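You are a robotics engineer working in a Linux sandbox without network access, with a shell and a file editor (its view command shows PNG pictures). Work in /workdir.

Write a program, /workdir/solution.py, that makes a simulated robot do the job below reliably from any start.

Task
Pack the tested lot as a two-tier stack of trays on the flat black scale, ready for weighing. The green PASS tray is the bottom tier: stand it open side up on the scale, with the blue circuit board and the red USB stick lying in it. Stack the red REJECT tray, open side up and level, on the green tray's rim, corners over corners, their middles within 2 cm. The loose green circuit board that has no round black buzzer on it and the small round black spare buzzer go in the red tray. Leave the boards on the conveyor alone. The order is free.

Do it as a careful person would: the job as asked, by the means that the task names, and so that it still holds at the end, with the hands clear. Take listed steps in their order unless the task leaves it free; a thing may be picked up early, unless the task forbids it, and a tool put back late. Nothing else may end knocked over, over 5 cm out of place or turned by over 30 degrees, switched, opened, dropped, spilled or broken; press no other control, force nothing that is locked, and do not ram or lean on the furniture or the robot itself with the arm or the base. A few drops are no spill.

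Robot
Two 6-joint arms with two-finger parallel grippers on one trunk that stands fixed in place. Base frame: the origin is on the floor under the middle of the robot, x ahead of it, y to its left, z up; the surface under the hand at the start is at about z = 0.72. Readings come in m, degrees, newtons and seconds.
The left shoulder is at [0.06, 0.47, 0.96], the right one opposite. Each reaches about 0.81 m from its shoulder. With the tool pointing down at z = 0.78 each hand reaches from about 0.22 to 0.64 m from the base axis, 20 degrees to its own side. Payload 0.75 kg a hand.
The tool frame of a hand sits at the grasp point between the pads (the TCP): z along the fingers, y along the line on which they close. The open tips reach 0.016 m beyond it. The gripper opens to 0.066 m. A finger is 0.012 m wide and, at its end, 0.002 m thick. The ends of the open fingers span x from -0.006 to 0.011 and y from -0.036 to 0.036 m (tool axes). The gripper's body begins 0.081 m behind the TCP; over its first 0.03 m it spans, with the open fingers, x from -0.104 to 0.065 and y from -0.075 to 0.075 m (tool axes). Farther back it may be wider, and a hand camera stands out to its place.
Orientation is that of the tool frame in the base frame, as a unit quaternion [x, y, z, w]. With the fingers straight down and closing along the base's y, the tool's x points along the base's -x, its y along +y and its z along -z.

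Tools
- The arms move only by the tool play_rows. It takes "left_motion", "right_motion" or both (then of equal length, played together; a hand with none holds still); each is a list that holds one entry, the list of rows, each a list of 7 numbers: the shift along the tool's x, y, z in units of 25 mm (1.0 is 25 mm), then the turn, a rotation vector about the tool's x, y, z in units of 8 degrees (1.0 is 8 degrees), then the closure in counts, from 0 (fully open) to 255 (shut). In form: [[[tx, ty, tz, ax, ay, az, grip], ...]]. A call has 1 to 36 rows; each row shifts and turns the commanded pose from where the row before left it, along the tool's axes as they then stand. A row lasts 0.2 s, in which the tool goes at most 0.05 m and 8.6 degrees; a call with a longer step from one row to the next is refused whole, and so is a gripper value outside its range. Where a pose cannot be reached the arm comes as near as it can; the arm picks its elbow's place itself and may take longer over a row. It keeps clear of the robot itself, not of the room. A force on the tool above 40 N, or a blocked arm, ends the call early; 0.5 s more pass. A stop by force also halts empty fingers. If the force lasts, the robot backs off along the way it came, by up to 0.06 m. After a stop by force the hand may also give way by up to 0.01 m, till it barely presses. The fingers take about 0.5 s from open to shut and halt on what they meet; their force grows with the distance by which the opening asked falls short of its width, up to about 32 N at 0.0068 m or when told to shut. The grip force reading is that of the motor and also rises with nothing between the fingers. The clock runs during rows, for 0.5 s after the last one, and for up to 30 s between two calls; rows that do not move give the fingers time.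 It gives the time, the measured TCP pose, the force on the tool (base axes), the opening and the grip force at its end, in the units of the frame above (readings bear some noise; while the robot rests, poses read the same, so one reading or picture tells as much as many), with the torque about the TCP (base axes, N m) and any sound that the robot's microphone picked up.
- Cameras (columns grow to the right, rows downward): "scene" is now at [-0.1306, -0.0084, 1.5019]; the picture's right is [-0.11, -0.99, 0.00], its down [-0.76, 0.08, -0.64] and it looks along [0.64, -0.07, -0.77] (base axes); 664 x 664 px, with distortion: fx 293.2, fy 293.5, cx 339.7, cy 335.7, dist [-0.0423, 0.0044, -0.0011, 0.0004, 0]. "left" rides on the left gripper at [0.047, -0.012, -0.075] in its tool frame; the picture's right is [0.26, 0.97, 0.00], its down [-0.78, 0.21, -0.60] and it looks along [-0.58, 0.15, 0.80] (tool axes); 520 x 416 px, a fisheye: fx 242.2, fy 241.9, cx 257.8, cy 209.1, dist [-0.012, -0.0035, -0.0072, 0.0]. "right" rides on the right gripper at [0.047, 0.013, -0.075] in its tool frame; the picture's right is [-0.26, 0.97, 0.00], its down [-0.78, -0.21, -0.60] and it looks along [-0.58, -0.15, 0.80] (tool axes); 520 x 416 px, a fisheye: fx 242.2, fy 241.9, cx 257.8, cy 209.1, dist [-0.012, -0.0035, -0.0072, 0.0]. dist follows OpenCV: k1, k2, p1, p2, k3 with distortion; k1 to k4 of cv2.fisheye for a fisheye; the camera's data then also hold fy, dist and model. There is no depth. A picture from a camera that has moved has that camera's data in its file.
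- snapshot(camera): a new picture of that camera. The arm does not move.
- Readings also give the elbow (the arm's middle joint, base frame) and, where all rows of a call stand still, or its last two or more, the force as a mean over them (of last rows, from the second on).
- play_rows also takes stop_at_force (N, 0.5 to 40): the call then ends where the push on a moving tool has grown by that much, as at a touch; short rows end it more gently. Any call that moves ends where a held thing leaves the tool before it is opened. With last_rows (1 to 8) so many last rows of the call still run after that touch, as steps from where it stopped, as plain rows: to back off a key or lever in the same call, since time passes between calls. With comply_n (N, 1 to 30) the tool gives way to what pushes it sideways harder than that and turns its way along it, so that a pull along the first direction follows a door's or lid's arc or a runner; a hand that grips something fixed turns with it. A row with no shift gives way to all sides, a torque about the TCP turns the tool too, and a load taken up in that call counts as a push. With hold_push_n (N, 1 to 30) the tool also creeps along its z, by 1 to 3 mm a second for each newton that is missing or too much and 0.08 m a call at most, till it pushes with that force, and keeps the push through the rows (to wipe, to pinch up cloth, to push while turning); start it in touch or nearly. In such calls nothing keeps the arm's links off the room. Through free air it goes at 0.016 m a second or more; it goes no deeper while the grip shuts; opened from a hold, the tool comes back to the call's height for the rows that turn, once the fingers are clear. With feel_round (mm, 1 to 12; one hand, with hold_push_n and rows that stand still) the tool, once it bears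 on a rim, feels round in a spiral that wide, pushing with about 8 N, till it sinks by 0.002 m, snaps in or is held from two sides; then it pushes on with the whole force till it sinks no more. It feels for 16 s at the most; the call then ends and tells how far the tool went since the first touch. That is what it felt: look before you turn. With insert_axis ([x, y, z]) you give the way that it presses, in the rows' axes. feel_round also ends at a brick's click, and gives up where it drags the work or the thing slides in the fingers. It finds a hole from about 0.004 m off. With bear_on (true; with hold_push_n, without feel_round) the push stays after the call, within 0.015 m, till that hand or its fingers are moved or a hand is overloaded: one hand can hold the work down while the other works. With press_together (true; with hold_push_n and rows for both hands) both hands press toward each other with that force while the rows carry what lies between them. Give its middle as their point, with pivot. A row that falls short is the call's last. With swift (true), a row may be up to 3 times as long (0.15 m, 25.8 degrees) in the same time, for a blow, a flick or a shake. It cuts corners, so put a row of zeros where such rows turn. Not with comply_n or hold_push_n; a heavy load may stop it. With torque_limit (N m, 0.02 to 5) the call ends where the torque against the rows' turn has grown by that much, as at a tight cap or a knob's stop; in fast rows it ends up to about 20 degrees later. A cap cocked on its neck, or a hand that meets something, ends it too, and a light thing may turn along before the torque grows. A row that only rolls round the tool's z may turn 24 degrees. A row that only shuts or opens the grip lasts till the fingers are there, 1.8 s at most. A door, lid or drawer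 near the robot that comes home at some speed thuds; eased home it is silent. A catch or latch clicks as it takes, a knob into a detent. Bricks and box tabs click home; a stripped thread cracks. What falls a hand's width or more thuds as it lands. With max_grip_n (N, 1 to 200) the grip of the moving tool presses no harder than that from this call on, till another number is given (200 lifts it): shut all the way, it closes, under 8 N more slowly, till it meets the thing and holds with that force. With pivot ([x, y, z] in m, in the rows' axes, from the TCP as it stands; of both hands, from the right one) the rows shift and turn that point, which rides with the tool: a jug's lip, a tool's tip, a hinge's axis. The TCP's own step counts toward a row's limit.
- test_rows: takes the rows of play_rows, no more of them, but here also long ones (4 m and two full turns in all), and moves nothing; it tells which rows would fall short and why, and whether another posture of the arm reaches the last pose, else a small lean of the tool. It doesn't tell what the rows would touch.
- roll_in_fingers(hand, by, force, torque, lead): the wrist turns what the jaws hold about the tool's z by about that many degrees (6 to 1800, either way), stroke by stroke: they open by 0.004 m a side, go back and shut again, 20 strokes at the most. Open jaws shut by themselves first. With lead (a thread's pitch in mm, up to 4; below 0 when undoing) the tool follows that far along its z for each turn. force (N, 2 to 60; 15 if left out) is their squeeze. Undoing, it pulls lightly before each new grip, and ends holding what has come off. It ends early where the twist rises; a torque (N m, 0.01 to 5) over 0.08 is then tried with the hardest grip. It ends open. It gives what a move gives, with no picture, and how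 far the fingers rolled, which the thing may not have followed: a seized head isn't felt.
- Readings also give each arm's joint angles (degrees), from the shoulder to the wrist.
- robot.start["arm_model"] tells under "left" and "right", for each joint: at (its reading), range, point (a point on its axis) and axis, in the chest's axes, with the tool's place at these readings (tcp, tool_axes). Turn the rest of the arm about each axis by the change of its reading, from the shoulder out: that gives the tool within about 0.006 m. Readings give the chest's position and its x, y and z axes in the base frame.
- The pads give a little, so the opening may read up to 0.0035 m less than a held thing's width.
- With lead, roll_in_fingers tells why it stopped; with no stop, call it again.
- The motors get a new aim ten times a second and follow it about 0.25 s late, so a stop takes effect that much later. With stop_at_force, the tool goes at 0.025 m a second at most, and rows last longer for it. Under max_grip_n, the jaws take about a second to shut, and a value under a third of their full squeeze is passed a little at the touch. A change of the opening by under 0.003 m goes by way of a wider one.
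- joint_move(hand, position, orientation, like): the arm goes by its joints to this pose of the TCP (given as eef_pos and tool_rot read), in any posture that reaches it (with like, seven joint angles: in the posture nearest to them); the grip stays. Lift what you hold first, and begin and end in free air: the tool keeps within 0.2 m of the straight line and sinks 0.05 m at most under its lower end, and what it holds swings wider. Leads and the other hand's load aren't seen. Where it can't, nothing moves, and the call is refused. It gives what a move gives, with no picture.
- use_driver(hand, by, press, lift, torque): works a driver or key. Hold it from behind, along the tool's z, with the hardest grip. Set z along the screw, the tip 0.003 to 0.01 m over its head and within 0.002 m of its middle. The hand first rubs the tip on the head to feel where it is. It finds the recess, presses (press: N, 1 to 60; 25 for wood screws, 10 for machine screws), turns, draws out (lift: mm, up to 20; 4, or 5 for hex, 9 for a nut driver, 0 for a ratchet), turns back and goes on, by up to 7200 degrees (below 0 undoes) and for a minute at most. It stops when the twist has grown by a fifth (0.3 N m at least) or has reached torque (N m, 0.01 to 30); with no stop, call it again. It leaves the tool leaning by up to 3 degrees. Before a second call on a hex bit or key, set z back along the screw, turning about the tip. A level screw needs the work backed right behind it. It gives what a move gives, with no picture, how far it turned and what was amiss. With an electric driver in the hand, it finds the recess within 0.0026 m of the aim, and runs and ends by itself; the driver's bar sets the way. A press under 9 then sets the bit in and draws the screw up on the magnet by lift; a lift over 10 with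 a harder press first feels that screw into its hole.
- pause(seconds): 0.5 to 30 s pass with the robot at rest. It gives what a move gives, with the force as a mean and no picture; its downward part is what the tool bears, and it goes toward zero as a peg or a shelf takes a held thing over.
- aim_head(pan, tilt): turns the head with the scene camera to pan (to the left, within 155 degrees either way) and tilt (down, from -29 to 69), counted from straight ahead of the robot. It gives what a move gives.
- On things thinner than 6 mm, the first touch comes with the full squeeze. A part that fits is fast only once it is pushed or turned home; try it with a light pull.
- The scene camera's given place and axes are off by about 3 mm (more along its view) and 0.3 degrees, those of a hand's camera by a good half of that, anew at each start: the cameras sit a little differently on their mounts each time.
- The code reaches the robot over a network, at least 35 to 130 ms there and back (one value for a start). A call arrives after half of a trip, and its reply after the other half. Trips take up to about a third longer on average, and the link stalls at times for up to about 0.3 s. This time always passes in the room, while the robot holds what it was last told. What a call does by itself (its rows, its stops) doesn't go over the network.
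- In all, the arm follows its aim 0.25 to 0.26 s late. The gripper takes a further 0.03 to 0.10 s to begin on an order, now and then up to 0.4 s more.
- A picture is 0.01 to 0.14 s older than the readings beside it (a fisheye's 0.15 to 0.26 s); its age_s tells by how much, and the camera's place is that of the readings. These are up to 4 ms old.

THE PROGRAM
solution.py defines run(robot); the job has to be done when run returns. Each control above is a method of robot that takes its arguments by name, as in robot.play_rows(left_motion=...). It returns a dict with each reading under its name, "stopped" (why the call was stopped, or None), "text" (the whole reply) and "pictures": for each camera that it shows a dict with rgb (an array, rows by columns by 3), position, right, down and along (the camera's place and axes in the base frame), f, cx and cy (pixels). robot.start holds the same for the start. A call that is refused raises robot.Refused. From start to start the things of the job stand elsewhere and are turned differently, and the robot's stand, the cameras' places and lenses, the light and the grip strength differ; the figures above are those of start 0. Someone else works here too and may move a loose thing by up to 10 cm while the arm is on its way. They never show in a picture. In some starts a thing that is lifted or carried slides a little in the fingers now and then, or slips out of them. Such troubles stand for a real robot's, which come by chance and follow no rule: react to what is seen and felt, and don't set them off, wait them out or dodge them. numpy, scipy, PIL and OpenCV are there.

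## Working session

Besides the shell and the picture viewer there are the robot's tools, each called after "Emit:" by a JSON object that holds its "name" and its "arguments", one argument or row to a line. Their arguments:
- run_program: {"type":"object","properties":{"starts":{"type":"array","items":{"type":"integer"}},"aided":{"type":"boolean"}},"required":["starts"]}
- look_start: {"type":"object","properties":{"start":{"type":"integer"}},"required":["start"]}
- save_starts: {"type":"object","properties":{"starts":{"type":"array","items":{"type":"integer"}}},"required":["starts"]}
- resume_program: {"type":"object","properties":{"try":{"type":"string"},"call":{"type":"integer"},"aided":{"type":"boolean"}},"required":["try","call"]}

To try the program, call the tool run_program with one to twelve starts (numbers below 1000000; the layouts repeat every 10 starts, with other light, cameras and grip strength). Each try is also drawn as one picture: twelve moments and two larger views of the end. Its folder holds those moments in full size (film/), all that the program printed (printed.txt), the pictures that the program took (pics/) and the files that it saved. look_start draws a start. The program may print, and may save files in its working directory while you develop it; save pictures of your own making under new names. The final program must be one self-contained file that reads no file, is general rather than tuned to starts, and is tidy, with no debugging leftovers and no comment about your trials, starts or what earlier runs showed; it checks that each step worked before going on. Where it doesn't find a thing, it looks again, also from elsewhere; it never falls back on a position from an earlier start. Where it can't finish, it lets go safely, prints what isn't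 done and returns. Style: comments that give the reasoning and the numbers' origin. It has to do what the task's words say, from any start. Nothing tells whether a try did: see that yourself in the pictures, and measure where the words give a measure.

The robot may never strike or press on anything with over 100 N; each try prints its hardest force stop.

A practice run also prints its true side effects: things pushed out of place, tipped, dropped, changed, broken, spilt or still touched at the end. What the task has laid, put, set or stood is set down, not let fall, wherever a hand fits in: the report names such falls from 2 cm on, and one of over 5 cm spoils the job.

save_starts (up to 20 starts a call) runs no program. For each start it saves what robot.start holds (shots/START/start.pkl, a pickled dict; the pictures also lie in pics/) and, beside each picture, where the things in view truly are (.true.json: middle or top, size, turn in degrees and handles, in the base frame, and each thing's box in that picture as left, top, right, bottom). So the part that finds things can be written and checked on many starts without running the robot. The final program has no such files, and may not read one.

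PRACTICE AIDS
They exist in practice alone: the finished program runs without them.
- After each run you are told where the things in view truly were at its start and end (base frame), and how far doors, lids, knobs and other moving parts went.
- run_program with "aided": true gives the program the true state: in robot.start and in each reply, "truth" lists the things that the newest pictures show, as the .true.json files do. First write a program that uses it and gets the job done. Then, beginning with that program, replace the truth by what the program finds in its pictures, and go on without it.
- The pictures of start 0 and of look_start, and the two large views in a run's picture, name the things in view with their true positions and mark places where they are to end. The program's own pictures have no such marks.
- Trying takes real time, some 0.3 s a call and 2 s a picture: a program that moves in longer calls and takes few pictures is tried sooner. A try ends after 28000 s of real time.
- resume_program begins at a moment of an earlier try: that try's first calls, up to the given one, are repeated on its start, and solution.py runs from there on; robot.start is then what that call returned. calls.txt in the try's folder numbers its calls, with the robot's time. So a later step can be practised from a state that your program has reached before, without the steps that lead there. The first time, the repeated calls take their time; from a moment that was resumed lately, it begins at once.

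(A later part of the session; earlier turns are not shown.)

Emit:
{"name": "run_program", "arguments": {
  "starts": [107000,107111,107222,107333,107444,107555,107666,107777,107888,107999]
}}

```text
start 107000: the program ran to its end; ended at 386 s after 222 calls; force stops 0; side effects: none; picture: runs/070_start107000/film.png
truly, at the start (base frame, m): pass tray middle [0.38, 0.102, 0.737], turned -90.0 degrees; kitchen scale pan top [0.428, -0.098, 0.738], turned -90.0 degrees; circuit board middle [0.546, 0.141, 0.727], turned -89.0 degrees; pass tray top [0.38, 0.102, 0.723], turned -90.0 degrees; usb stick middle [0.474, -0.226, 0.724], turned 5.0 degrees; reject tray middle [0.378, -0.402, 0.737], turned -90.0 degrees; circuit board without a buzzer middle [0.337, 0.368, 0.726], turned -82.0 degrees; reject tray top [0.378, -0.402, 0.723], turned -90.0 degrees; spare buzzer middle [0.612, -0.239, 0.725], turned -11.0 degrees; kitchen scale tare button middle [0.324, -0.153, 0.739], slid to -0.0 (shut 0.0, open 0.002); kitchen scale middle [0.41, -0.098, 0.729], turned -90.0 degrees; right switch lead middle [0.774, -0.233, 0.853]; right cylinder cable middle [0.782, -0.191, 0.851]; right fibre loop middle [0.79, -0.29, 0.829]; number five board carrier middle [0.63, -0.048, 0.733], turned 0.0 degrees; right near clamp jaw middle [0.839, -0.215, 0.87], slid to 0.0003 (shut 0.0, open 0.06)
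truly, at the end (base frame, m): pass tray middle [0.421, -0.099, 0.755], turned -88.0 degrees; kitchen scale pan top [0.428, -0.098, 0.738], turned -90.0 degrees; pass tray top [0.421, -0.099, 0.741], turned -88.0 degrees; reject tray middle [0.422, -0.098, 0.79], turned 93.0 degrees; circuit board without a buzzer middle [0.422, -0.079, 0.783], turned 2.0 degrees; reject tray top [0.422, -0.098, 0.776], turned 93.0 degrees; spare buzzer middle [0.439, -0.137, 0.782], turned -37.0 degrees; kitchen scale tare button middle [0.324, -0.153, 0.739], slid to -0.0 (shut 0.0, open 0.002); station selector middle [0.6, 0.455, 0.784], turned to 60.0 degrees (shut 0.0, open 120.0); green start button middle [0.6, 0.39, 0.779], slid to -0.0 (shut 0.0, open 0.005); speed dial middle [0.6, 0.525, 0.784], turned to 60.0 degrees (shut 0.0, open 120.0); black stop button middle [0.6, 0.33, 0.779], slid to -0.0 (shut 0.0, open 0.005); direction switch middle [0.6, 0.595, 0.784], turned to 90.0 degrees (shut 0.0, open 90.0); kitchen scale middle [0.41, -0.098, 0.729], turned -90.0 degrees; main switch middle [0.6, 0.665, 0.784], turned to 90.0 degrees (shut 0.0, open 90.0); red emergency stop middle [0.695, 0.335, 0.799], slid to 0.0 (shut 0.0, open 0.008)
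truly, parts that move: kitchen scale tare button slides from 0 (shut) to 2 (open) mm: -0 at the start, -0 to -0 on the way, -0 at the end; right near clamp jaw slides from 0 (shut) to 60 (open) mm: 0.3 at the start, 0.3 to 0.3 on the way, 0.3 at the end; station selector turns from 0 (shut) to 120 (open) degrees: 60 at the start, 60 to 60 on the way, 60 at the end; green start button slides from 0 (shut) to 5 (open) mm: -0 at the start, -0 to -0 on the way, -0 at the end; speed dial turns from 0 (shut) to 120 (open) degrees: 60 at the start, 60 to 60 on the way, 60 at the end; black stop button slides from 0 (shut) to 5 (open) mm: -0 at the start, -0 to -0 on the way, -0 at the end; direction switch turns from 0 (shut) to 90 (open) degrees: 90 at the start, 90 to 90 on the way, 90 at the end; main switch turns from 0 (shut) to 90 (open) degrees: 90 at the start, 90 to 90 on the way, 90 at the end

start 107111: the program ran to its end; ended at 408 s after 225 calls; force stops 0; side effects: none; picture: runs/070_start107111/film.png
truly, at the start (base frame, m): pass tray middle [0.354, 0.275, 0.737], turned -91.0 degrees; kitchen scale pan top [0.428, 0.056, 0.738], turned -90.0 degrees; circuit board middle [0.486, 0.192, 0.727], turned 86.0 degrees; pass tray top [0.354, 0.275, 0.723], turned -91.0 degrees; usb stick middle [0.46, -0.325, 0.724], turned -70.0 degrees; reject tray middle [0.35, -0.175, 0.737], turned -90.0 degrees; circuit board without a buzzer middle [0.341, 0.479, 0.726], turned 156.0 degrees; reject tray top [0.35, -0.175, 0.723], turned -90.0 degrees; spare buzzer middle [0.465, -0.251, 0.725], turned -47.0 degrees; black stop button middle [0.6, 0.33, 0.779], slid to -0.0 (shut 0.0, open 0.005); green start button middle [0.6, 0.39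, 0.779], slid to -0.0 (shut 0.0, open 0.005); kitchen scale tare button middle [0.324, 0.001, 0.739], slid to -0.0 (shut 0.0, open 0.002); station selector middle [0.6, 0.455, 0.784], turned to 60.0 degrees (shut 0.0, open 120.0); red emergency stop middle [0.695, 0.335, 0.799], slid to 0.0 (shut 0.0, open 0.008); kitchen scale middle [0.41, 0.056, 0.729], turned -90.0 degrees; speed dial middle [0.6, 0.525, 0.784], turned to 60.0 degrees (shut 0.0, open 120.0)
truly, at the end (base frame, m): pass tray middle [0.418, 0.057, 0.755], turned -90.0 degrees; kitchen scale pan top [0.428, 0.056, 0.738], turned -90.0 degrees; pass tray top [0.418, 0.057, 0.741], turned -90.0 degrees; usb stick middle [0.415, 0.015, 0.746], turned 0.0 degrees; reject tray middle [0.419, 0.058, 0.79], turned -90.0 degrees; circuit board without a buzzer middle [0.42, 0.074, 0.783], turned 180.0 degrees; reject tray top [0.419, 0.058, 0.776], turned -90.0 degrees; spare buzzer middle [0.421, 0.017, 0.782], turned -18.0 degrees; station selector middle [0.6, 0.455, 0.784], turned to 60.0 degrees (shut 0.0, open 120.0); green start button middle [0.6, 0.39, 0.779], slid to -0.0 (shut 0.0, open 0.005); speed dial middle [0.6, 0.525, 0.784], turned to 60.0 degrees (shut 0.0, open 120.0); black stop button middle [0.6, 0.33, 0.779], slid to -0.0 (shut 0.0, open 0.005); direction switch middle [0.6, 0.595, 0.784], turned to 90.0 degrees (shut 0.0, open 90.0)
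truly, parts that move: black stop button slides from 0 (shut) to 5 (open) mm: -0 at the start, -0 to -0 on the way, -0 at the end; green start button slides from 0 (shut) to 5 (open) mm: -0 at the start, -0 to -0 on the way, -0 at the end; kitchen scale tare button slides from 0 (shut) to 2 (open) mm: -0 at the start, -0 to -0 on the way, -0 at the end; station selector turns from 0 (shut) to 120 (open) degrees: 60 at the start, 60 to 60 on the way, 60 at the end; red emergency stop slides from 0 (shut) to 8 (open) mm: 0 at the start, 0 to 0 on the way, 0 at the end; speed dial turns from 0 (shut) to 120 (open) degrees: 60 at the start, 60 to 60 on the way, 60 at the end; direction switch turns from 0 (shut) to 90 (open) degrees: 90 at the start, 90 to 90 on the way, 90 at the end; main switch turns from 0 (shut) to 90 (open) degrees: 90 at the start, 90 to 90 on the way, 90 at the end

start 107222: the program ran to its end; ended at 396 s after 226 calls; force stops 0; side effects: none; picture: runs/070_start107222/film.png
truly, at the start (base frame, m): pass tray middle [0.294, 0.134, 0.737], turned -89.0 degrees; kitchen scale pan top [0.378, -0.082, 0.738], turned -90.0 degrees; circuit board middle [0.457, 0.101, 0.727], turned 148.0 degrees; pass tray top [0.294, 0.134, 0.723], turned -89.0 degrees; usb stick middle [0.575, -0.283, 0.724], turned -105.0 degrees; reject tray middle [0.365, -0.406, 0.737], turned -90.0 degrees; circuit board without a buzzer middle [0.407, 0.346, 0.726], turned -90.0 degrees; reject tray top [0.365, -0.406, 0.723], turned -90.0 degrees; spare buzzer middle [0.565, -0.17, 0.725], turned -38.0 degrees; black stop button middle [0.55, 0.28, 0.779], slid to -0.0 (shut 0.0, open 0.005); kitchen scale tare button middle [0.274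, -0.137, 0.739], slid to -0.0 (shut 0.0, open 0.002); kitchen scale middle [0.36, -0.082, 0.729], turned -90.0 degrees; green start button middle [0.55, 0.34, 0.779], slid to -0.0 (shut 0.0, open 0.005); red emergency stop middle [0.645, 0.285, 0.799], slid to 0.0 (shut 0.0, open 0.008); number five board carrier middle [0.58, -0.032, 0.733], turned 0.0 degrees; station selector middle [0.55, 0.405, 0.784], turned to 60.0 degrees (shut 0.0, open 120.0)
truly, at the end (base frame, m): pass tray middle [0.376, -0.087, 0.755], turned -90.0 degrees; kitchen scale pan top [0.378, -0.082, 0.738], turned -90.0 degrees; pass tray top [0.376, -0.087, 0.741], turned -90.0 degrees; reject tray middle [0.378, -0.085, 0.79], turned 90.0 degrees; circuit board without a buzzer middle [0.38, -0.073, 0.783], turned 179.0 degrees; reject tray top [0.378, -0.085, 0.776], turned 90.0 degrees; spare buzzer middle [0.385, -0.133, 0.782], turned -100.0 degrees; station selector middle [0.55, 0.405, 0.784], turned to 60.0 degrees (shut 0.0, open 120.0); speed dial middle [0.55, 0.475, 0.784], turned to 60.0 degrees (shut 0.0, open 120.0); kitchen scale tare button middle [0.274, -0.137, 0.739], slid to -0.0 (shut 0.0, open 0.002); direction switch middle [0.55, 0.545, 0.784], turned to 90.0 degrees (shut 0.0, open 90.0); green start button middle [0.55, 0.34, 0.779], slid to -0.0 (shut 0.0, open 0.005); black stop button middle [0.55, 0.28, 0.779], slid to -0.0 (shut 0.0, open 0.005); kitchen scale middle [0.36, -0.082, 0.729], turned -90.0 degrees; red emergency stop middle [0.645, 0.285, 0.799], slid to 0.0 (shut 0.0, open 0.008); blue spot switch middle [0.645, 0.615, 0.784], turned to 90.0 degrees (shut 0.0, open 90.0)
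truly, parts that move: black stop button slides from 0 (shut) to 5 (open) mm: -0 at the start, -0 to -0 on the way, -0 at the end; kitchen scale tare button slides from 0 (shut) to 2 (open) mm: -0 at the start, -0 to -0 on the way, -0 at the end; green start button slides from 0 (shut) to 5 (open) mm: -0 at the start, -0 to -0 on the way, -0 at the end; red emergency stop slides from 0 (shut) to 8 (open) mm: 0 at the start, 0 to 0 on the way, 0 at the end; station selector turns from 0 (shut) to 120 (open) degrees: 60 at the start, 60 to 60 on the way, 60 at the end; speed dial turns from 0 (shut) to 120 (open) degrees: 60 at the start, 60 to 60 on the way, 60 at the end; direction switch turns from 0 (shut) to 90 (open) degrees: 90 at the start, 90 to 90 on the way, 90 at the end; main switch turns from 0 (shut) to 90 (open) degrees: 90 at the start, 90 to 90 on the way, 90 at the end

start 107333: the program ran to its end; ended at 382 s after 221 calls; force stops 0; side effects: none; picture: runs/070_start107333/film.png
truly, at the start (base frame, m): pass tray middle [0.294, 0.219, 0.737], turned 76.0 degrees; kitchen scale pan top [0.378, 0.023, 0.738], turned -90.0 degrees; circuit board middle [0.45, 0.228, 0.727], turned 155.0 degrees; pass tray top [0.294, 0.219, 0.723], turned 76.0 degrees; usb stick middle [0.375, -0.301, 0.724], turned 65.0 degrees; reject tray middle [0.3, -0.158, 0.737], turned -90.0 degrees; circuit board without a buzzer middle [0.392, 0.421, 0.726], turned -134.0 degrees; reject tray top [0.3, -0.158, 0.723], turned -90.0 degrees; spare buzzer middle [0.562, -0.117, 0.725], turned 47.0 degrees; black stop button middle [0.55, 0.28, 0.779], slid to -0.0 (shut 0.0, open 0.005); green start button middle [0.55, 0.34, 0.779],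 slid to -0.0 (shut 0.0, open 0.005); station selector middle [0.55, 0.405, 0.784], turned to 60.0 degrees (shut 0.0, open 120.0); red emergency stop middle [0.645, 0.285, 0.799], slid to 0.0 (shut 0.0, open 0.008); kitchen scale tare button middle [0.274, -0.032, 0.739], slid to -0.0 (shut 0.0, open 0.002); speed dial middle [0.55, 0.475, 0.784], turned to 60.0 degrees (shut 0.0, open 120.0); kitchen scale middle [0.36, 0.023, 0.729], turned -90.0 degrees
truly, at the end (base frame, m): pass tray middle [0.373, 0.016, 0.755], turned 91.0 degrees; kitchen scale pan top [0.378, 0.023, 0.738], turned -90.0 degrees; pass tray top [0.373, 0.016, 0.741], turned 91.0 degrees; reject tray middle [0.373, 0.016, 0.79], turned -89.0 degrees; circuit board without a buzzer middle [0.37, 0.036, 0.783], turned -180.0 degrees; reject tray top [0.373, 0.016, 0.776], turned -89.0 degrees; spare buzzer middle [0.364, -0.025, 0.782], turned 107.0 degrees; speed dial middle [0.55, 0.475, 0.784], turned to 60.0 degrees (shut 0.0, open 120.0); station selector middle [0.55, 0.405, 0.784], turned to 60.0 degrees (shut 0.0, open 120.0); direction switch middle [0.55, 0.545, 0.784], turned to 90.0 degrees (shut 0.0, open 90.0); green start button middle [0.55, 0.34, 0.779], slid to -0.0 (shut 0.0, open 0.005); black stop button middle [0.55, 0.28, 0.779], slid to -0.0 (shut 0.0, open 0.005); kitchen scale tare button middle [0.274, -0.032, 0.739], slid to -0.0 (shut 0.0, open 0.002); red emergency stop middle [0.645, 0.285, 0.799], slid to 0.0 (shut 0.0, open 0.008); blue spot switch middle [0.645, 0.615, 0.784], turned to 90.0 degrees (shut 0.0, open 90.0)
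truly, parts that move: black stop button slides from 0 (shut) to 5 (open) mm: -0 at the start, -0 to -0 on the way, -0 at the end; green start button slides from 0 (shut) to 5 (open) mm: -0 at the start, -0 to -0 on the way, -0 at the end; station selector turns from 0 (shut) to 120 (open) degrees: 60 at the start, 60 to 60 on the way, 60 at the end; red emergency stop slides from 0 (shut) to 8 (open) mm: 0 at the start, 0 to 0 on the way, 0 at the end; kitchen scale tare button slides from 0 (shut) to 2 (open) mm: -0 at the start, -0 to -0 on the way, -0 at the end; speed dial turns from 0 (shut) to 120 (open) degrees: 60 at the start, 60 to 60 on the way, 60 at the end; direction switch turns from 0 (shut) to 90 (open) degrees: 90 at the start, 90 to 90 on the way, 90 at the end; main switch turns from 0 (shut) to 90 (open) degrees: 90 at the start, 90 to 90 on the way, 90 at the end

start 107444: the program ran to its end; ended at 396 s after 232 calls; force stops 0; side effects: none; picture: runs/070_start107444/film.png
truly, at the start (base frame, m): pass tray middle [0.38, 0.154, 0.737], turned -90.0 degrees; kitchen scale pan top [0.428, -0.046, 0.738], turned -90.0 degrees; circuit board middle [0.495, 0.171, 0.727], turned 0.0 degrees; pass tray top [0.38, 0.154, 0.723], turned -90.0 degrees; usb stick middle [0.571, -0.342, 0.724], turned 155.0 degrees; reject tray middle [0.36, -0.314, 0.737], turned -90.0 degrees; circuit board without a buzzer middle [0.414, 0.321, 0.726], turned 144.0 degrees; reject tray top [0.36, -0.314, 0.723], turned -90.0 degrees; spare buzzer middle [0.55, -0.109, 0.725], turned -87.0 degrees; kitchen scale tare button middle [0.324, -0.101, 0.739], slid to -0.0 (shut 0.0, open 0.002); kitchen scale middle [0.41, -0.046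, 0.729], turned -90.0 degrees; number five board carrier middle [0.63, 0.004, 0.733], turned 0.0 degrees; black stop button middle [0.6, 0.33, 0.779], slid to -0.0 (shut 0.0, open 0.005); right switch lead middle [0.774, -0.233, 0.853]; right cylinder cable middle [0.782, -0.191, 0.851]; green start button middle [0.6, 0.39, 0.779], slid to -0.0 (shut 0.0, open 0.005)
truly, at the end (base frame, m): pass tray middle [0.424, -0.048, 0.755], turned -90.0 degrees; kitchen scale pan top [0.428, -0.046, 0.738], turned -90.0 degrees; pass tray top [0.424, -0.048, 0.741], turned -90.0 degrees; reject tray middle [0.424, -0.048, 0.79], turned 90.0 degrees; circuit board without a buzzer middle [0.426, -0.069, 0.783], turned 180.0 degrees; reject tray top [0.424, -0.048, 0.776], turned 90.0 degrees; spare buzzer middle [0.411, -0.006, 0.782], turned 30.0 degrees; station selector middle [0.6, 0.455, 0.784], turned to 60.0 degrees (shut 0.0, open 120.0); kitchen scale tare button middle [0.324, -0.101, 0.739], slid to -0.0 (shut 0.0, open 0.002); green start button middle [0.6, 0.39, 0.779], slid to -0.0 (shut 0.0, open 0.005); speed dial middle [0.6, 0.525, 0.784], turned to 60.0 degrees (shut 0.0, open 120.0); black stop button middle [0.6, 0.33, 0.779], slid to -0.0 (shut 0.0, open 0.005); direction switch middle [0.6, 0.595, 0.784], turned to 90.0 degrees (shut 0.0, open 90.0); kitchen scale middle [0.41, -0.046, 0.729], turned -90.0 degrees
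truly, parts that move: kitchen scale tare button slides from 0 (shut) to 2 (open) mm: -0 at the start, -0 to -0 on the way, -0 at the end; black stop button slides from 0 (shut) to 5 (open) mm: -0 at the start, -0 to -0 on the way, -0 at the end; green start button slides from 0 (shut) to 5 (open) mm: -0 at the start, -0 to -0 on the way, -0 at the end; station selector turns from 0 (shut) to 120 (open) degrees: 60 at the start, 60 to 60 on the way, 60 at the end; speed dial turns from 0 (shut) to 120 (open) degrees: 60 at the start, 60 to 60 on the way, 60 at the end; direction switch turns from 0 (shut) to 90 (open) degrees: 90 at the start, 90 to 90 on the way, 90 at the end; right near clamp jaw slides from 0 (shut) to 60 (open) mm: 0.3 at the start, 0.3 to 0.3 on the way, 0.3 at the end; red emergency stop slides from 0 (shut) to 8 (open) mm: 0 at the start, 0 to 0 on the way, 0 at the end

start 107555: the program ran to its end; ended at 401 s after 242 calls; force stops 0; side effects: none; picture: runs/070_start107555/film.png
truly, at the start (base frame, m): pass tray middle [0.304, 0.098, 0.737], turned -175.0 degrees; kitchen scale pan top [0.378, -0.09, 0.738], turned -90.0 degrees; circuit board middle [0.526, 0.157, 0.727], turned 91.0 degrees; pass tray top [0.304, 0.098, 0.723], turned -175.0 degrees; usb stick middle [0.496, -0.336, 0.724], turned -40.0 degrees; reject tray middle [0.331, -0.336, 0.737], turned -90.0 degrees; circuit board without a buzzer middle [0.305, 0.235, 0.726], turned -52.0 degrees; reject tray top [0.331, -0.336, 0.723], turned -90.0 degrees; spare buzzer middle [0.45, -0.24, 0.725], turned 177.0 degrees; kitchen scale middle [0.36, -0.09, 0.729], turned -90.0 degrees; kitchen scale tare button middle [0.274, -0.145,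 0.739], slid to -0.0 (shut 0.0, open 0.002); right switch lead middle [0.724, -0.233, 0.853]; number five board carrier middle [0.58, -0.04, 0.733], turned 0.0 degrees; black stop button middle [0.55, 0.33, 0.779], slid to -0.0 (shut 0.0, open 0.005); right cylinder cable middle [0.732, -0.191, 0.851]; right fibre loop middle [0.74, -0.29, 0.829]
truly, at the end (base frame, m): pass tray middle [0.374, -0.091, 0.755], turned -91.0 degrees; kitchen scale pan top [0.378, -0.09, 0.738], turned -90.0 degrees; pass tray top [0.374, -0.091, 0.741], turned -91.0 degrees; reject tray middle [0.375, -0.089, 0.79], turned -90.0 degrees; circuit board without a buzzer middle [0.375, -0.073, 0.783], turned -1.0 degrees; reject tray top [0.375, -0.089, 0.776], turned -90.0 degrees; spare buzzer middle [0.364, -0.13, 0.782], turned -154.0 degrees; station selector middle [0.55, 0.455, 0.784], turned to 60.0 degrees (shut 0.0, open 120.0); green start button middle [0.55, 0.39, 0.779], slid to -0.0 (shut 0.0, open 0.005); kitchen scale tare button middle [0.274, -0.145, 0.739], slid to -0.0 (shut 0.0, open 0.002); speed dial middle [0.55, 0.525, 0.784], turned to 60.0 degrees (shut 0.0, open 120.0); black stop button middle [0.55, 0.33, 0.779], slid to -0.0 (shut 0.0, open 0.005); kitchen scale middle [0.36, -0.09, 0.729], turned -90.0 degrees; main switch middle [0.55, 0.665, 0.784], turned to 90.0 degrees (shut 0.0, open 90.0); red emergency stop middle [0.645, 0.335, 0.799], slid to 0.0 (shut 0.0, open 0.008)
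truly, parts that move: kitchen scale tare button slides from 0 (shut) to 2 (open) mm: -0 at the start, -0 to -0 on the way, -0 at the end; black stop button slides from 0 (shut) to 5 (open) mm: -0 at the start, -0 to -0 on the way, -0 at the end; station selector turns from 0 (shut) to 120 (open) degrees: 60 at the start, 60 to 60 on the way, 60 at the end; green start button slides from 0 (shut) to 5 (open) mm: -0 at the start, -0 to -0 on the way, -0 at the end; speed dial turns from 0 (shut) to 120 (open) degrees: 60 at the start, 60 to 60 on the way, 60 at the end; direction switch turns from 0 (shut) to 90 (open) degrees: 90 at the start, 90 to 90 on the way, 90 at the end; main switch turns from 0 (shut) to 90 (open) degrees: 90 at the start, 90 to 90 on the way, 90 at the end; red emergency stop slides from 0 (shut) to 8 (open) mm: 0 at the start, 0 to 0 on the way, 0 at the end

start 107666: the program ran to its end; ended at 395 s after 223 calls; force stops 0; side effects: none; picture: runs/070_start107666/film.png
truly, at the start (base frame, m): pass tray middle [0.383, 0.231, 0.737], turned 100.0 degrees; kitchen scale pan top [0.428, 0.041, 0.738], turned -90.0 degrees; circuit board middle [0.546, 0.221, 0.727], turned 145.0 degrees; pass tray top [0.383, 0.231, 0.723], turned 100.0 degrees; usb stick middle [0.52, -0.351, 0.724], turned -8.0 degrees; reject tray middle [0.377, -0.272, 0.737], turned -90.0 degrees; circuit board without a buzzer middle [0.473, 0.396, 0.726], turned -7.0 degrees; reject tray top [0.377, -0.272, 0.723], turned -90.0 degrees; spare buzzer middle [0.526, -0.144, 0.725], turned 100.0 degrees; kitchen scale tare button middle [0.324, -0.014, 0.739], slid to -0.0 (shut 0.0, open 0.002); kitchen scale middle [0.41, 0.041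, 0.729], turned -90.0 degrees; black stop button middle [0.6, 0.33, 0.779], slid to -0.0 (shut 0.0, open 0.005); green start button middle [0.6, 0.39, 0.779], slid to -0.0 (shut 0.0, open 0.005); station selector middle [0.6, 0.455, 0.784], turned to 60.0 degrees (shut 0.0, open 120.0); red emergency stop middle [0.695, 0.335, 0.799], slid to 0.0 (shut 0.0, open 0.008); number five board carrier middle [0.63, 0.091, 0.733], turned 0.0 degrees
truly, at the end (base frame, m): pass tray middle [0.42, 0.04, 0.755], turned 89.0 degrees; kitchen scale pan top [0.428, 0.041, 0.738], turned -90.0 degrees; pass tray top [0.42, 0.04, 0.741], turned 89.0 degrees; reject tray middle [0.42, 0.04, 0.79], turned -91.0 degrees; circuit board without a buzzer middle [0.423, 0.06, 0.783], turned -1.0 degrees; reject tray top [0.42, 0.04, 0.776], turned -91.0 degrees; spare buzzer middle [0.41, 0.003, 0.782], turned 130.0 degrees; station selector middle [0.6, 0.455, 0.784], turned to 60.0 degrees (shut 0.0, open 120.0); green start button middle [0.6, 0.39, 0.779], slid to -0.0 (shut 0.0, open 0.005); speed dial middle [0.6, 0.525, 0.784], turned to 60.0 degrees (shut 0.0, open 120.0); black stop button middle [0.6, 0.33, 0.779], slid to -0.0 (shut 0.0, open 0.005); direction switch middle [0.6, 0.595, 0.784], turned to 90.0 degrees (shut 0.0, open 90.0); kitchen scale tare button middle [0.324, -0.014, 0.739], slid to -0.0 (shut 0.0, open 0.002); red emergency stop middle [0.695, 0.335, 0.799], slid to 0.0 (shut 0.0, open 0.008)
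truly, parts that move: kitchen scale tare button slides from 0 (shut) to 2 (open) mm: -0 at the start, -0 to -0 on the way, -0 at the end; black stop button slides from 0 (shut) to 5 (open) mm: -0 at the start, -0 to -0 on the way, -0 at the end; green start button slides from 0 (shut) to 5 (open) mm: -0 at the start, -0 to -0 on the way, -0 at the end; station selector turns from 0 (shut) to 120 (open) degrees: 60 at the start, 60 to 60 on the way, 60 at the end; red emergency stop slides from 0 (shut) to 8 (open) mm: 0 at the start, 0 to 0 on the way, 0 at the end; speed dial turns from 0 (shut) to 120 (open) degrees: 60 at the start, 60 to 60 on the way, 60 at the end; direction switch turns from 0 (shut) to 90 (open) degrees: 90 at the start, 90 to 90 on the way, 90 at the end; main switch turns from 0 (shut) to 90 (open) degrees: 90 at the start, 90 to 90 on the way, 90 at the end

start 107777: the program ran to its end; ended at 402 s after 222 calls; force stops 0; side effects: none; picture: runs/070_start107777/film.png
truly, at the start (base frame, m): pass tray middle [0.363, 0.213, 0.737], turned -174.0 degrees; kitchen scale pan top [0.378, -0.116, 0.738], turned -90.0 degrees; circuit board middle [0.468, 0.099, 0.727], turned 90.0 degrees; pass tray top [0.363, 0.213, 0.723], turned -174.0 degrees; usb stick middle [0.514, -0.249, 0.724], turned -29.0 degrees; reject tray middle [0.346, -0.367, 0.737], turned -90.0 degrees; circuit board without a buzzer middle [0.368, 0.357, 0.726], turned 174.0 degrees; reject tray top [0.346, -0.367, 0.723], turned -90.0 degrees; spare buzzer middle [0.462, -0.26, 0.725], turned 29.0 degrees; black stop button middle [0.55, 0.28, 0.779], slid to -0.0 (shut 0.0, open 0.005); kitchen scale middle [0.36, -0.116, 0.729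], turned -90.0 degrees; green start button middle [0.55, 0.34, 0.779], slid to -0.0 (shut 0.0, open 0.005); kitchen scale tare button middle [0.274, -0.171, 0.739], slid to -0.0 (shut 0.0, open 0.002); right switch lead middle [0.724, -0.283, 0.853]; right cylinder cable middle [0.732, -0.241, 0.851]; station selector middle [0.55, 0.405, 0.784], turned to 60.0 degrees (shut 0.0, open 120.0)
truly, at the end (base frame, m): pass tray middle [0.369, -0.114, 0.755], turned 88.0 degrees; kitchen scale pan top [0.378, -0.116, 0.738], turned -90.0 degrees; pass tray top [0.369, -0.114, 0.741], turned 88.0 degrees; reject tray middle [0.368, -0.114, 0.79], turned 88.0 degrees; circuit board without a buzzer middle [0.37, -0.092, 0.783], turned 178.0 degrees; reject tray top [0.368, -0.114, 0.776], turned 88.0 degrees; spare buzzer middle [0.382, -0.153, 0.782], turned 27.0 degrees; kitchen scale tare button middle [0.274, -0.171, 0.739], slid to -0.0 (shut 0.0, open 0.002); station selector middle [0.55, 0.405, 0.784], turned to 60.0 degrees (shut 0.0, open 120.0); speed dial middle [0.55, 0.475, 0.784], turned to 60.0 degrees (shut 0.0, open 120.0); green start button middle [0.55, 0.34, 0.779], slid to -0.0 (shut 0.0, open 0.005); direction switch middle [0.55, 0.545, 0.784], turned to 90.0 degrees (shut 0.0, open 90.0); kitchen scale middle [0.36, -0.116, 0.729], turned -90.0 degrees; black stop button middle [0.55, 0.28, 0.779], slid to -0.0 (shut 0.0, open 0.005); red emergency stop middle [0.645, 0.285, 0.799], slid to 0.0 (shut 0.0, open 0.008); blue spot switch middle [0.645, 0.615, 0.784], turned to 90.0 degrees (shut 0.0, open 90.0)
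truly, parts that move: black stop button slides from 0 (shut) to 5 (open) mm: -0 at the start, -0 to -0 on the way, -0 at the end; green start button slides from 0 (shut) to 5 (open) mm: -0 at the start, -0 to -0 on the way, -0 at the end; kitchen scale tare button slides from 0 (shut) to 2 (open) mm: -0 at the start, -0 to -0 on the way, -0 at the end; station selector turns from 0 (shut) to 120 (open) degrees: 60 at the start, 60 to 60 on the way, 60 at the end; speed dial turns from 0 (shut) to 120 (open) degrees: 60 at the start, 60 to 60 on the way, 60 at the end; direction switch turns from 0 (shut) to 90 (open) degrees: 90 at the start, 90 to 90 on the way, 90 at the end; red emergency stop slides from 0 (shut) to 8 (open) mm: 0 at the start, 0 to 0 on the way, 0 at the end; right near clamp jaw slides from 0 (shut) to 60 (open) mm: 0.3 at the start, 0.3 to 0.3 on the way, 0.3 at the end

start 107888: the program ran to its end; ended at 380 s after 222 calls; force stops 0; side effects: none; picture: runs/070_start107888/film.png
truly, at the start (base frame, m): pass tray middle [0.298, 0.158, 0.737], turned 100.0 degrees; kitchen scale pan top [0.407, -0.05, 0.738], turned -90.0 degrees; circuit board middle [0.483, 0.155, 0.727], turned 113.0 degrees; pass tray top [0.298, 0.158, 0.723], turned 100.0 degrees; usb stick middle [0.465, -0.292, 0.724], turned -174.0 degrees; reject tray middle [0.299, -0.365, 0.737], turned -90.0 degrees; circuit board without a buzzer middle [0.455, 0.359, 0.726], turned -85.0 degrees; reject tray top [0.299, -0.365, 0.723], turned -90.0 degrees; spare buzzer middle [0.537, -0.135, 0.725], turned 171.0 degrees; kitchen scale tare button middle [0.303, -0.105, 0.739], slid to -0.0 (shut 0.0, open 0.002); kitchen scale middle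 [0.389, -0.05, 0.729], turned -90.0 degrees; black stop button middle [0.55, 0.28, 0.779], slid to -0.0 (shut 0.0, open 0.005); green start button middle [0.55, 0.34, 0.779], slid to -0.0 (shut 0.0, open 0.005); red emergency stop middle [0.645, 0.285, 0.799], slid to 0.0 (shut 0.0, open 0.008); station selector middle [0.55, 0.405, 0.784], turned to 60.0 degrees (shut 0.0, open 120.0); right cylinder cable middle [0.732, -0.241, 0.851]
truly, at the end (base frame, m): pass tray middle [0.393, -0.056, 0.755], turned 89.0 degrees; kitchen scale pan top [0.407, -0.05, 0.738], turned -90.0 degrees; pass tray top [0.393, -0.056, 0.741], turned 89.0 degrees; reject tray middle [0.394, -0.057, 0.79], turned 89.0 degrees; circuit board without a buzzer middle [0.395, -0.035, 0.783], turned 180.0 degrees; reject tray top [0.394, -0.057, 0.776], turned 89.0 degrees; spare buzzer middle [0.407, -0.097, 0.782], turned 171.0 degrees; speed dial middle [0.55, 0.475, 0.784], turned to 60.0 degrees (shut 0.0, open 120.0); station selector middle [0.55, 0.405, 0.784], turned to 60.0 degrees (shut 0.0, open 120.0); direction switch middle [0.55, 0.545, 0.784], turned to 90.0 degrees (shut 0.0, open 90.0); green start button middle [0.55, 0.34, 0.779], slid to -0.0 (shut 0.0, open 0.005); black stop button middle [0.55, 0.28, 0.779], slid to -0.0 (shut 0.0, open 0.005); kitchen scale tare button middle [0.303, -0.105, 0.739], slid to -0.0 (shut 0.0, open 0.002); red emergency stop middle [0.645, 0.285, 0.799], slid to 0.0 (shut 0.0, open 0.008); kitchen scale middle [0.389, -0.05, 0.729], turned -90.0 degrees; blue spot switch middle [0.645, 0.615, 0.784], turned to 90.0 degrees (shut 0.0, open 90.0)
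truly, parts that move: kitchen scale tare button slides from 0 (shut) to 2 (open) mm: -0 at the start, -0 to -0 on the way, -0 at the end; black stop button slides from 0 (shut) to 5 (open) mm: -0 at the start, -0 to -0 on the way, -0 at the end; green start button slides from 0 (shut) to 5 (open) mm: -0 at the start, -0 to -0 on the way, -0 at the end; red emergency stop slides from 0 (shut) to 8 (open) mm: 0 at the start, 0 to 0 on the way, 0 at the end; station selector turns from 0 (shut) to 120 (open) degrees: 60 at the start, 60 to 60 on the way, 60 at the end; speed dial turns from 0 (shut) to 120 (open) degrees: 60 at the start, 60 to 60 on the way, 60 at the end; direction switch turns from 0 (shut) to 90 (open) degrees: 90 at the start, 90 to 90 on the way, 90 at the end; main switch turns from 0 (shut) to 90 (open) degrees: 90 at the start, 90 to 90 on the way, 90 at the end

start 107999: the program ran to its end; ended at 399 s after 252 calls; force stops 0; side effects: none; picture: runs/070_start107999/film.png
truly, at the start (base frame, m): pass tray middle [0.347, 0.221, 0.737], turned -107.0 degrees; kitchen scale pan top [0.395, 0.0, 0.738], turned -90.0 degrees; circuit board middle [0.597, 0.196, 0.727], turned -130.0 degrees; pass tray top [0.347, 0.221, 0.723], turned -107.0 degrees; usb stick middle [0.568, -0.347, 0.724], turned 168.0 degrees; reject tray middle [0.36, -0.296, 0.737], turned -90.0 degrees; circuit board without a buzzer middle [0.477, 0.331, 0.726], turned 7.0 degrees; reject tray top [0.36, -0.296, 0.723], turned -90.0 degrees; spare buzzer middle [0.401, -0.111, 0.725], turned 0.0 degrees; kitchen scale tare button middle [0.291, -0.055, 0.739], slid to -0.0 (shut 0.0, open 0.002); kitchen scale middle [0.377, 0.0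, 0.729], turned -90.0 degrees; black stop button middle [0.6, 0.33, 0.779], slid to -0.0 (shut 0.0, open 0.005); green start button middle [0.6, 0.39, 0.779], slid to -0.0 (shut 0.0, open 0.005); number five board carrier middle [0.597, 0.05, 0.733], turned 0.0 degrees; red emergency stop middle [0.695, 0.335, 0.799], slid to 0.0 (shut 0.0, open 0.008); station selector middle [0.6, 0.455, 0.784], turned to 60.0 degrees (shut 0.0, open 120.0)
truly, at the end (base frame, m): pass tray middle [0.391, -0.01, 0.755], turned -90.0 degrees; kitchen scale pan top [0.395, 0.0, 0.738], turned -90.0 degrees; pass tray top [0.391, -0.01, 0.741], turned -90.0 degrees; reject tray middle [0.392, -0.009, 0.79], turned -90.0 degrees; circuit board without a buzzer middle [0.393, 0.011, 0.783], turned 0.0 degrees; reject tray top [0.392, -0.009, 0.776], turned -90.0 degrees; spare buzzer middle [0.405, -0.048, 0.782], turned -123.0 degrees; station selector middle [0.6, 0.455, 0.784], turned to 60.0 degrees (shut 0.0, open 120.0); green start button middle [0.6, 0.39, 0.779], slid to -0.0 (shut 0.0, open 0.005); speed dial middle [0.6, 0.525, 0.784], turned to 60.0 degrees (shut 0.0, open 120.0); black stop button middle [0.6, 0.33, 0.779], slid to -0.0 (shut 0.0, open 0.005); direction switch middle [0.6, 0.595, 0.784], turned to 90.0 degrees (shut 0.0, open 90.0); kitchen scale tare button middle [0.291, -0.055, 0.739], slid to -0.0 (shut 0.0, open 0.002); red emergency stop middle [0.695, 0.335, 0.799], slid to 0.0 (shut 0.0, open 0.008)
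truly, parts that move: kitchen scale tare button slides from 0 (shut) to 2 (open) mm: -0 at the start, -0 to -0 on the way, -0 at the end; black stop button slides from 0 (shut) to 5 (open) mm: -0 at the start, -0 to -0 on the way, -0 at the end; green start button slides from 0 (shut) to 5 (open) mm: -0 at the start, -0 to -0 on the way, -0 at the end; red emergency stop slides from 0 (shut) to 8 (open) mm: 0 at the start, 0 to 0 on the way, 0 at the end; station selector turns from 0 (shut) to 120 (open) degrees: 60 at the start, 60 to 60 on the way, 60 at the end; speed dial turns from 0 (shut) to 120 (open) degrees: 60 at the start, 60 to 60 on the way, 60 at the end; direction switch turns from 0 (shut) to 90 (open) degrees: 90 at the start, 90 to 90 on the way, 90 at the end; main switch turns from 0 (shut) to 90 (open) degrees: 90 at the start, 90 to 90 on the way, 90 at the end
```

```bash
cd /workdir && cmp solution.py dev/final_v8.py && echo same; wc -l solution.py; cd dev && python3 proof.py 070
```

```text
same
1829 solution.py
```

```bash
cd /workdir; ls; ls src dev
```

```text
__pycache__
dev
mk.sh
mkres.sh
pics
runs
shots
solution.py
src
src_old1
src_old10
src_old11
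src_old12
src_old13
src_old2
src_old3
src_old4
src_old5
src_old6
src_old7
src_old8
src_old9
start0
tools_show.py
v
dev:
a1.py
a2.py
a3.py
a4.py
a5.py
a6.py
a7.py
b1.py
b2.py
b3.py
b4.py
b5.py
b6.py
b7.py
b8.py
b9.py
base.py
buz.py
buz2.py
bz.py
c1.py
c2.py
c3.py
c5.py
c6.py
cases.py
crop.py
ctx.sh
d1.py
d2.py
drop.py
drop2.py
e1.py
e2.py
e3.py
e4.py
e5.py
e50.py
e6.py
e7.py
e8.py
e9.py
e90.py
e91.py
e92.py
ed.py
final_v1.py
final_v2.py
final_v3.py
final_v4.py
final_v5.py
final_v6.py
final_v7.py
final_v7a.py
final_v8.py
fx1.py
fx2.py
fx3.py
g.py
geo.py
h.py
k1.py
l.sh
lib.py
mc.py
mc2.py
pick.py
piv.pkl
piv.py
proof.py
r1.py
reg.py
reg2.py
reg3.py
reg4.py
reg5.py
reg6.py
reg7.pkl
reg7.py
resume.py
s.sh
sc.pkl
sc.py
sheet.py
t1.py
t1236.py
t2.py
t3.py
t4.py
t5.py
t6.py
t7.py
t8.py
t9.py
t93.py
v5.py
v6.py
w1.py
w2.py
w3.py
w4.py

src:
p1_geometry.py
p2_things.py
p3_vision.py
p4_arm.py
p5_bench.py
p6_plan.py
p7_job.py
```

View /workdir/v/a.png

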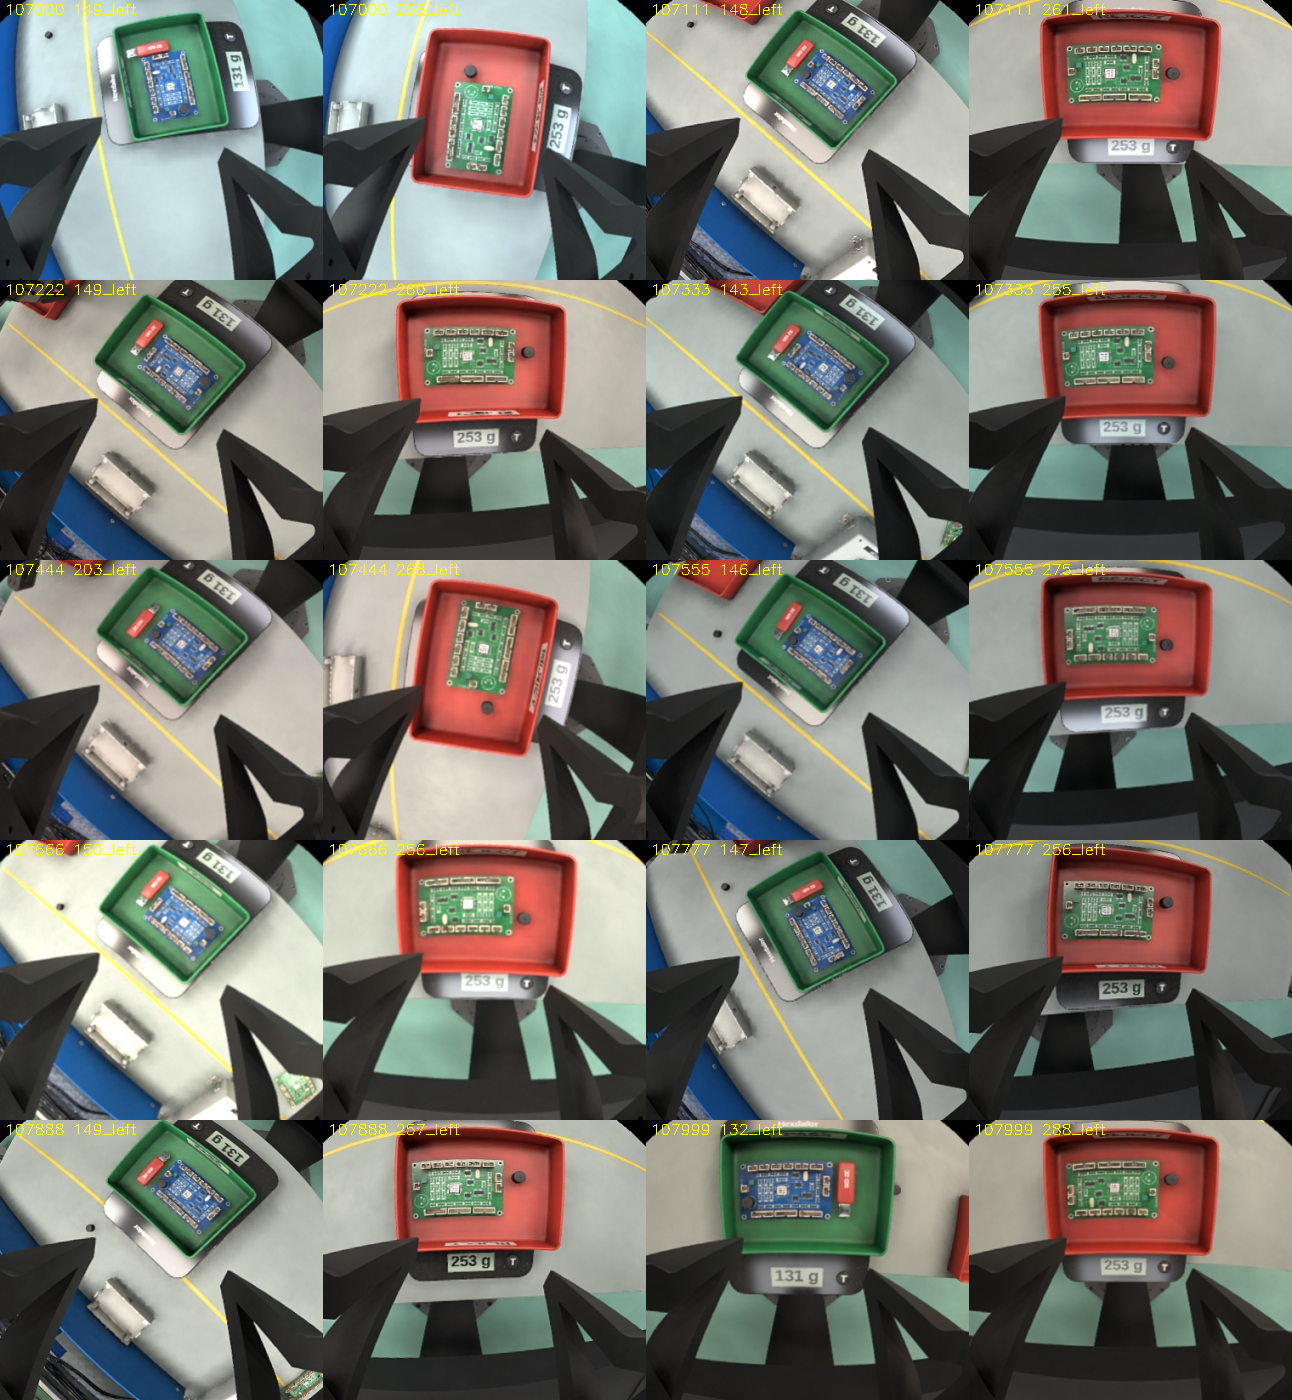

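```bash
cd /workdir && cat dev/proof.py; ls -d runs/070*; for d in runs/070*; do echo "== $d"; cat $d/printed.txt | tail -5; done
```

```text
# last look into the green tray before it is covered, and the last look into the red one
import sys,glob,json,cv2,numpy as np,os
from lib import View,white_balance
rows=[]
for d in sorted(glob.glob('/workdir/runs/%s_*'%sys.argv[1])):
    fs=[f for f in sorted(glob.glob(d+'/pics/*.png')) if 'scene' not in f and not os.path.basename(f).startswith('000')]
    def cam(f):
        j=json.load(open(f[:-4]+'.json')); return j.get('camera',j)
    last=fs[-1]; pick=None
    for f in fs:
        im=cv2.imread(f).astype(int); b,g,r=np.moveaxis(im,-1,0)
        green=((g-r>15)&(g-b>10)).astype(np.uint8); green=cv2.morphologyEx(green,cv2.MORPH_OPEN,np.ones((3,3),np.uint8))
        n,lab,st,_=cv2.connectedComponentsWithStats(green)
        if n<2: continue
        k=1+st[1:,4].argmax()
        if st[k,4]<5000: continue
        hull=cv2.fillConvexPoly(np.zeros(green.shape,np.uint8),cv2.convexHull(np.argwhere(lab==k)[:,::-1].astype(np.int32)),1)>0
        blue=((b-(r+g)/2>18)&hull).sum(); red=((r-np.maximum(g,b)>25)&hull).sum()
        if blue>500 and red<2500: pick=(f,st[k])
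    out=[]
    for f in (pick[0] if pick else fs[0],last):
        im=cv2.imread(f); im=im[0:330,70:450]; im=cv2.resize(im,None,fx=.85,fy=.85,interpolation=cv2.INTER_AREA)
        cv2.putText(im,d.split('start')[1]+' '+os.path.basename(f)[:-4],(4,14),0,.5,(0,255,255),1); out.append(im)
    rows.append(np.hstack(out))
while len(rows)%2: rows.append(rows[0]*0)
cv2.imwrite('/workdir/v/a.png',np.vstack([np.hstack(rows[i:i+2]) for i in range(0,len(rows),2)]))
runs/070_start107000
runs/070_start107111
runs/070_start107222
runs/070_start107333
runs/070_start107444
runs/070_start107555
runs/070_start107666
runs/070_start107777
runs/070_start107888
runs/070_start107999
== runs/070_start107000
== runs/070_start107111
== runs/070_start107222
== runs/070_start107333
== runs/070_start107444
== runs/070_start107555
== runs/070_start107666
== runs/070_start107777
== runs/070_start107888
== runs/070_start107999
```

```bash
cd /workdir && python3 - <<'E'
import cv2,numpy as np
fs=['runs/070_start107000/pics/149_left.png','runs/070_start107777/pics/147_left.png','runs/070_start107555/pics/146_left.png','runs/070_start107333/pics/143_left.png']
o=[cv2.resize(cv2.imread(f)[0:200,170:370],None,fx=3.2,fy=3.2,interpolation=cv2.INTER_CUBIC) for f in fs]
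cv2.imwrite('v/a.png',np.vstack([np.hstack(o[:2]),np.hstack(o[2:])]))
E
ls runs/070_start107000; grep -nE "open\(|pickle|np\.load|imread|imwrite|truth|TODO|debug" solution.py; grep -niE "start [0-9]|trial|earlier run|seen in run|tried" solution.py; grep -n "print(" solution.py; grep -nE "^(import|from) " solution.py
```

```text
calls.txt
film
film.png
pics
printed.txt
solution.py
1816:                print("Trying again, as %s." % trouble)
1829:            print("Not done: setting the %s down %s the %s." % (thing.name, where, home.name))
22:import collections
23:import contextlib
24:import copy
25:import itertools
27:import cv2
28:import numpy as np
29:from scipy import fft
30:from scipy.spatial import ConvexHull
31:from scipy.spatial.transform import Rotation
```

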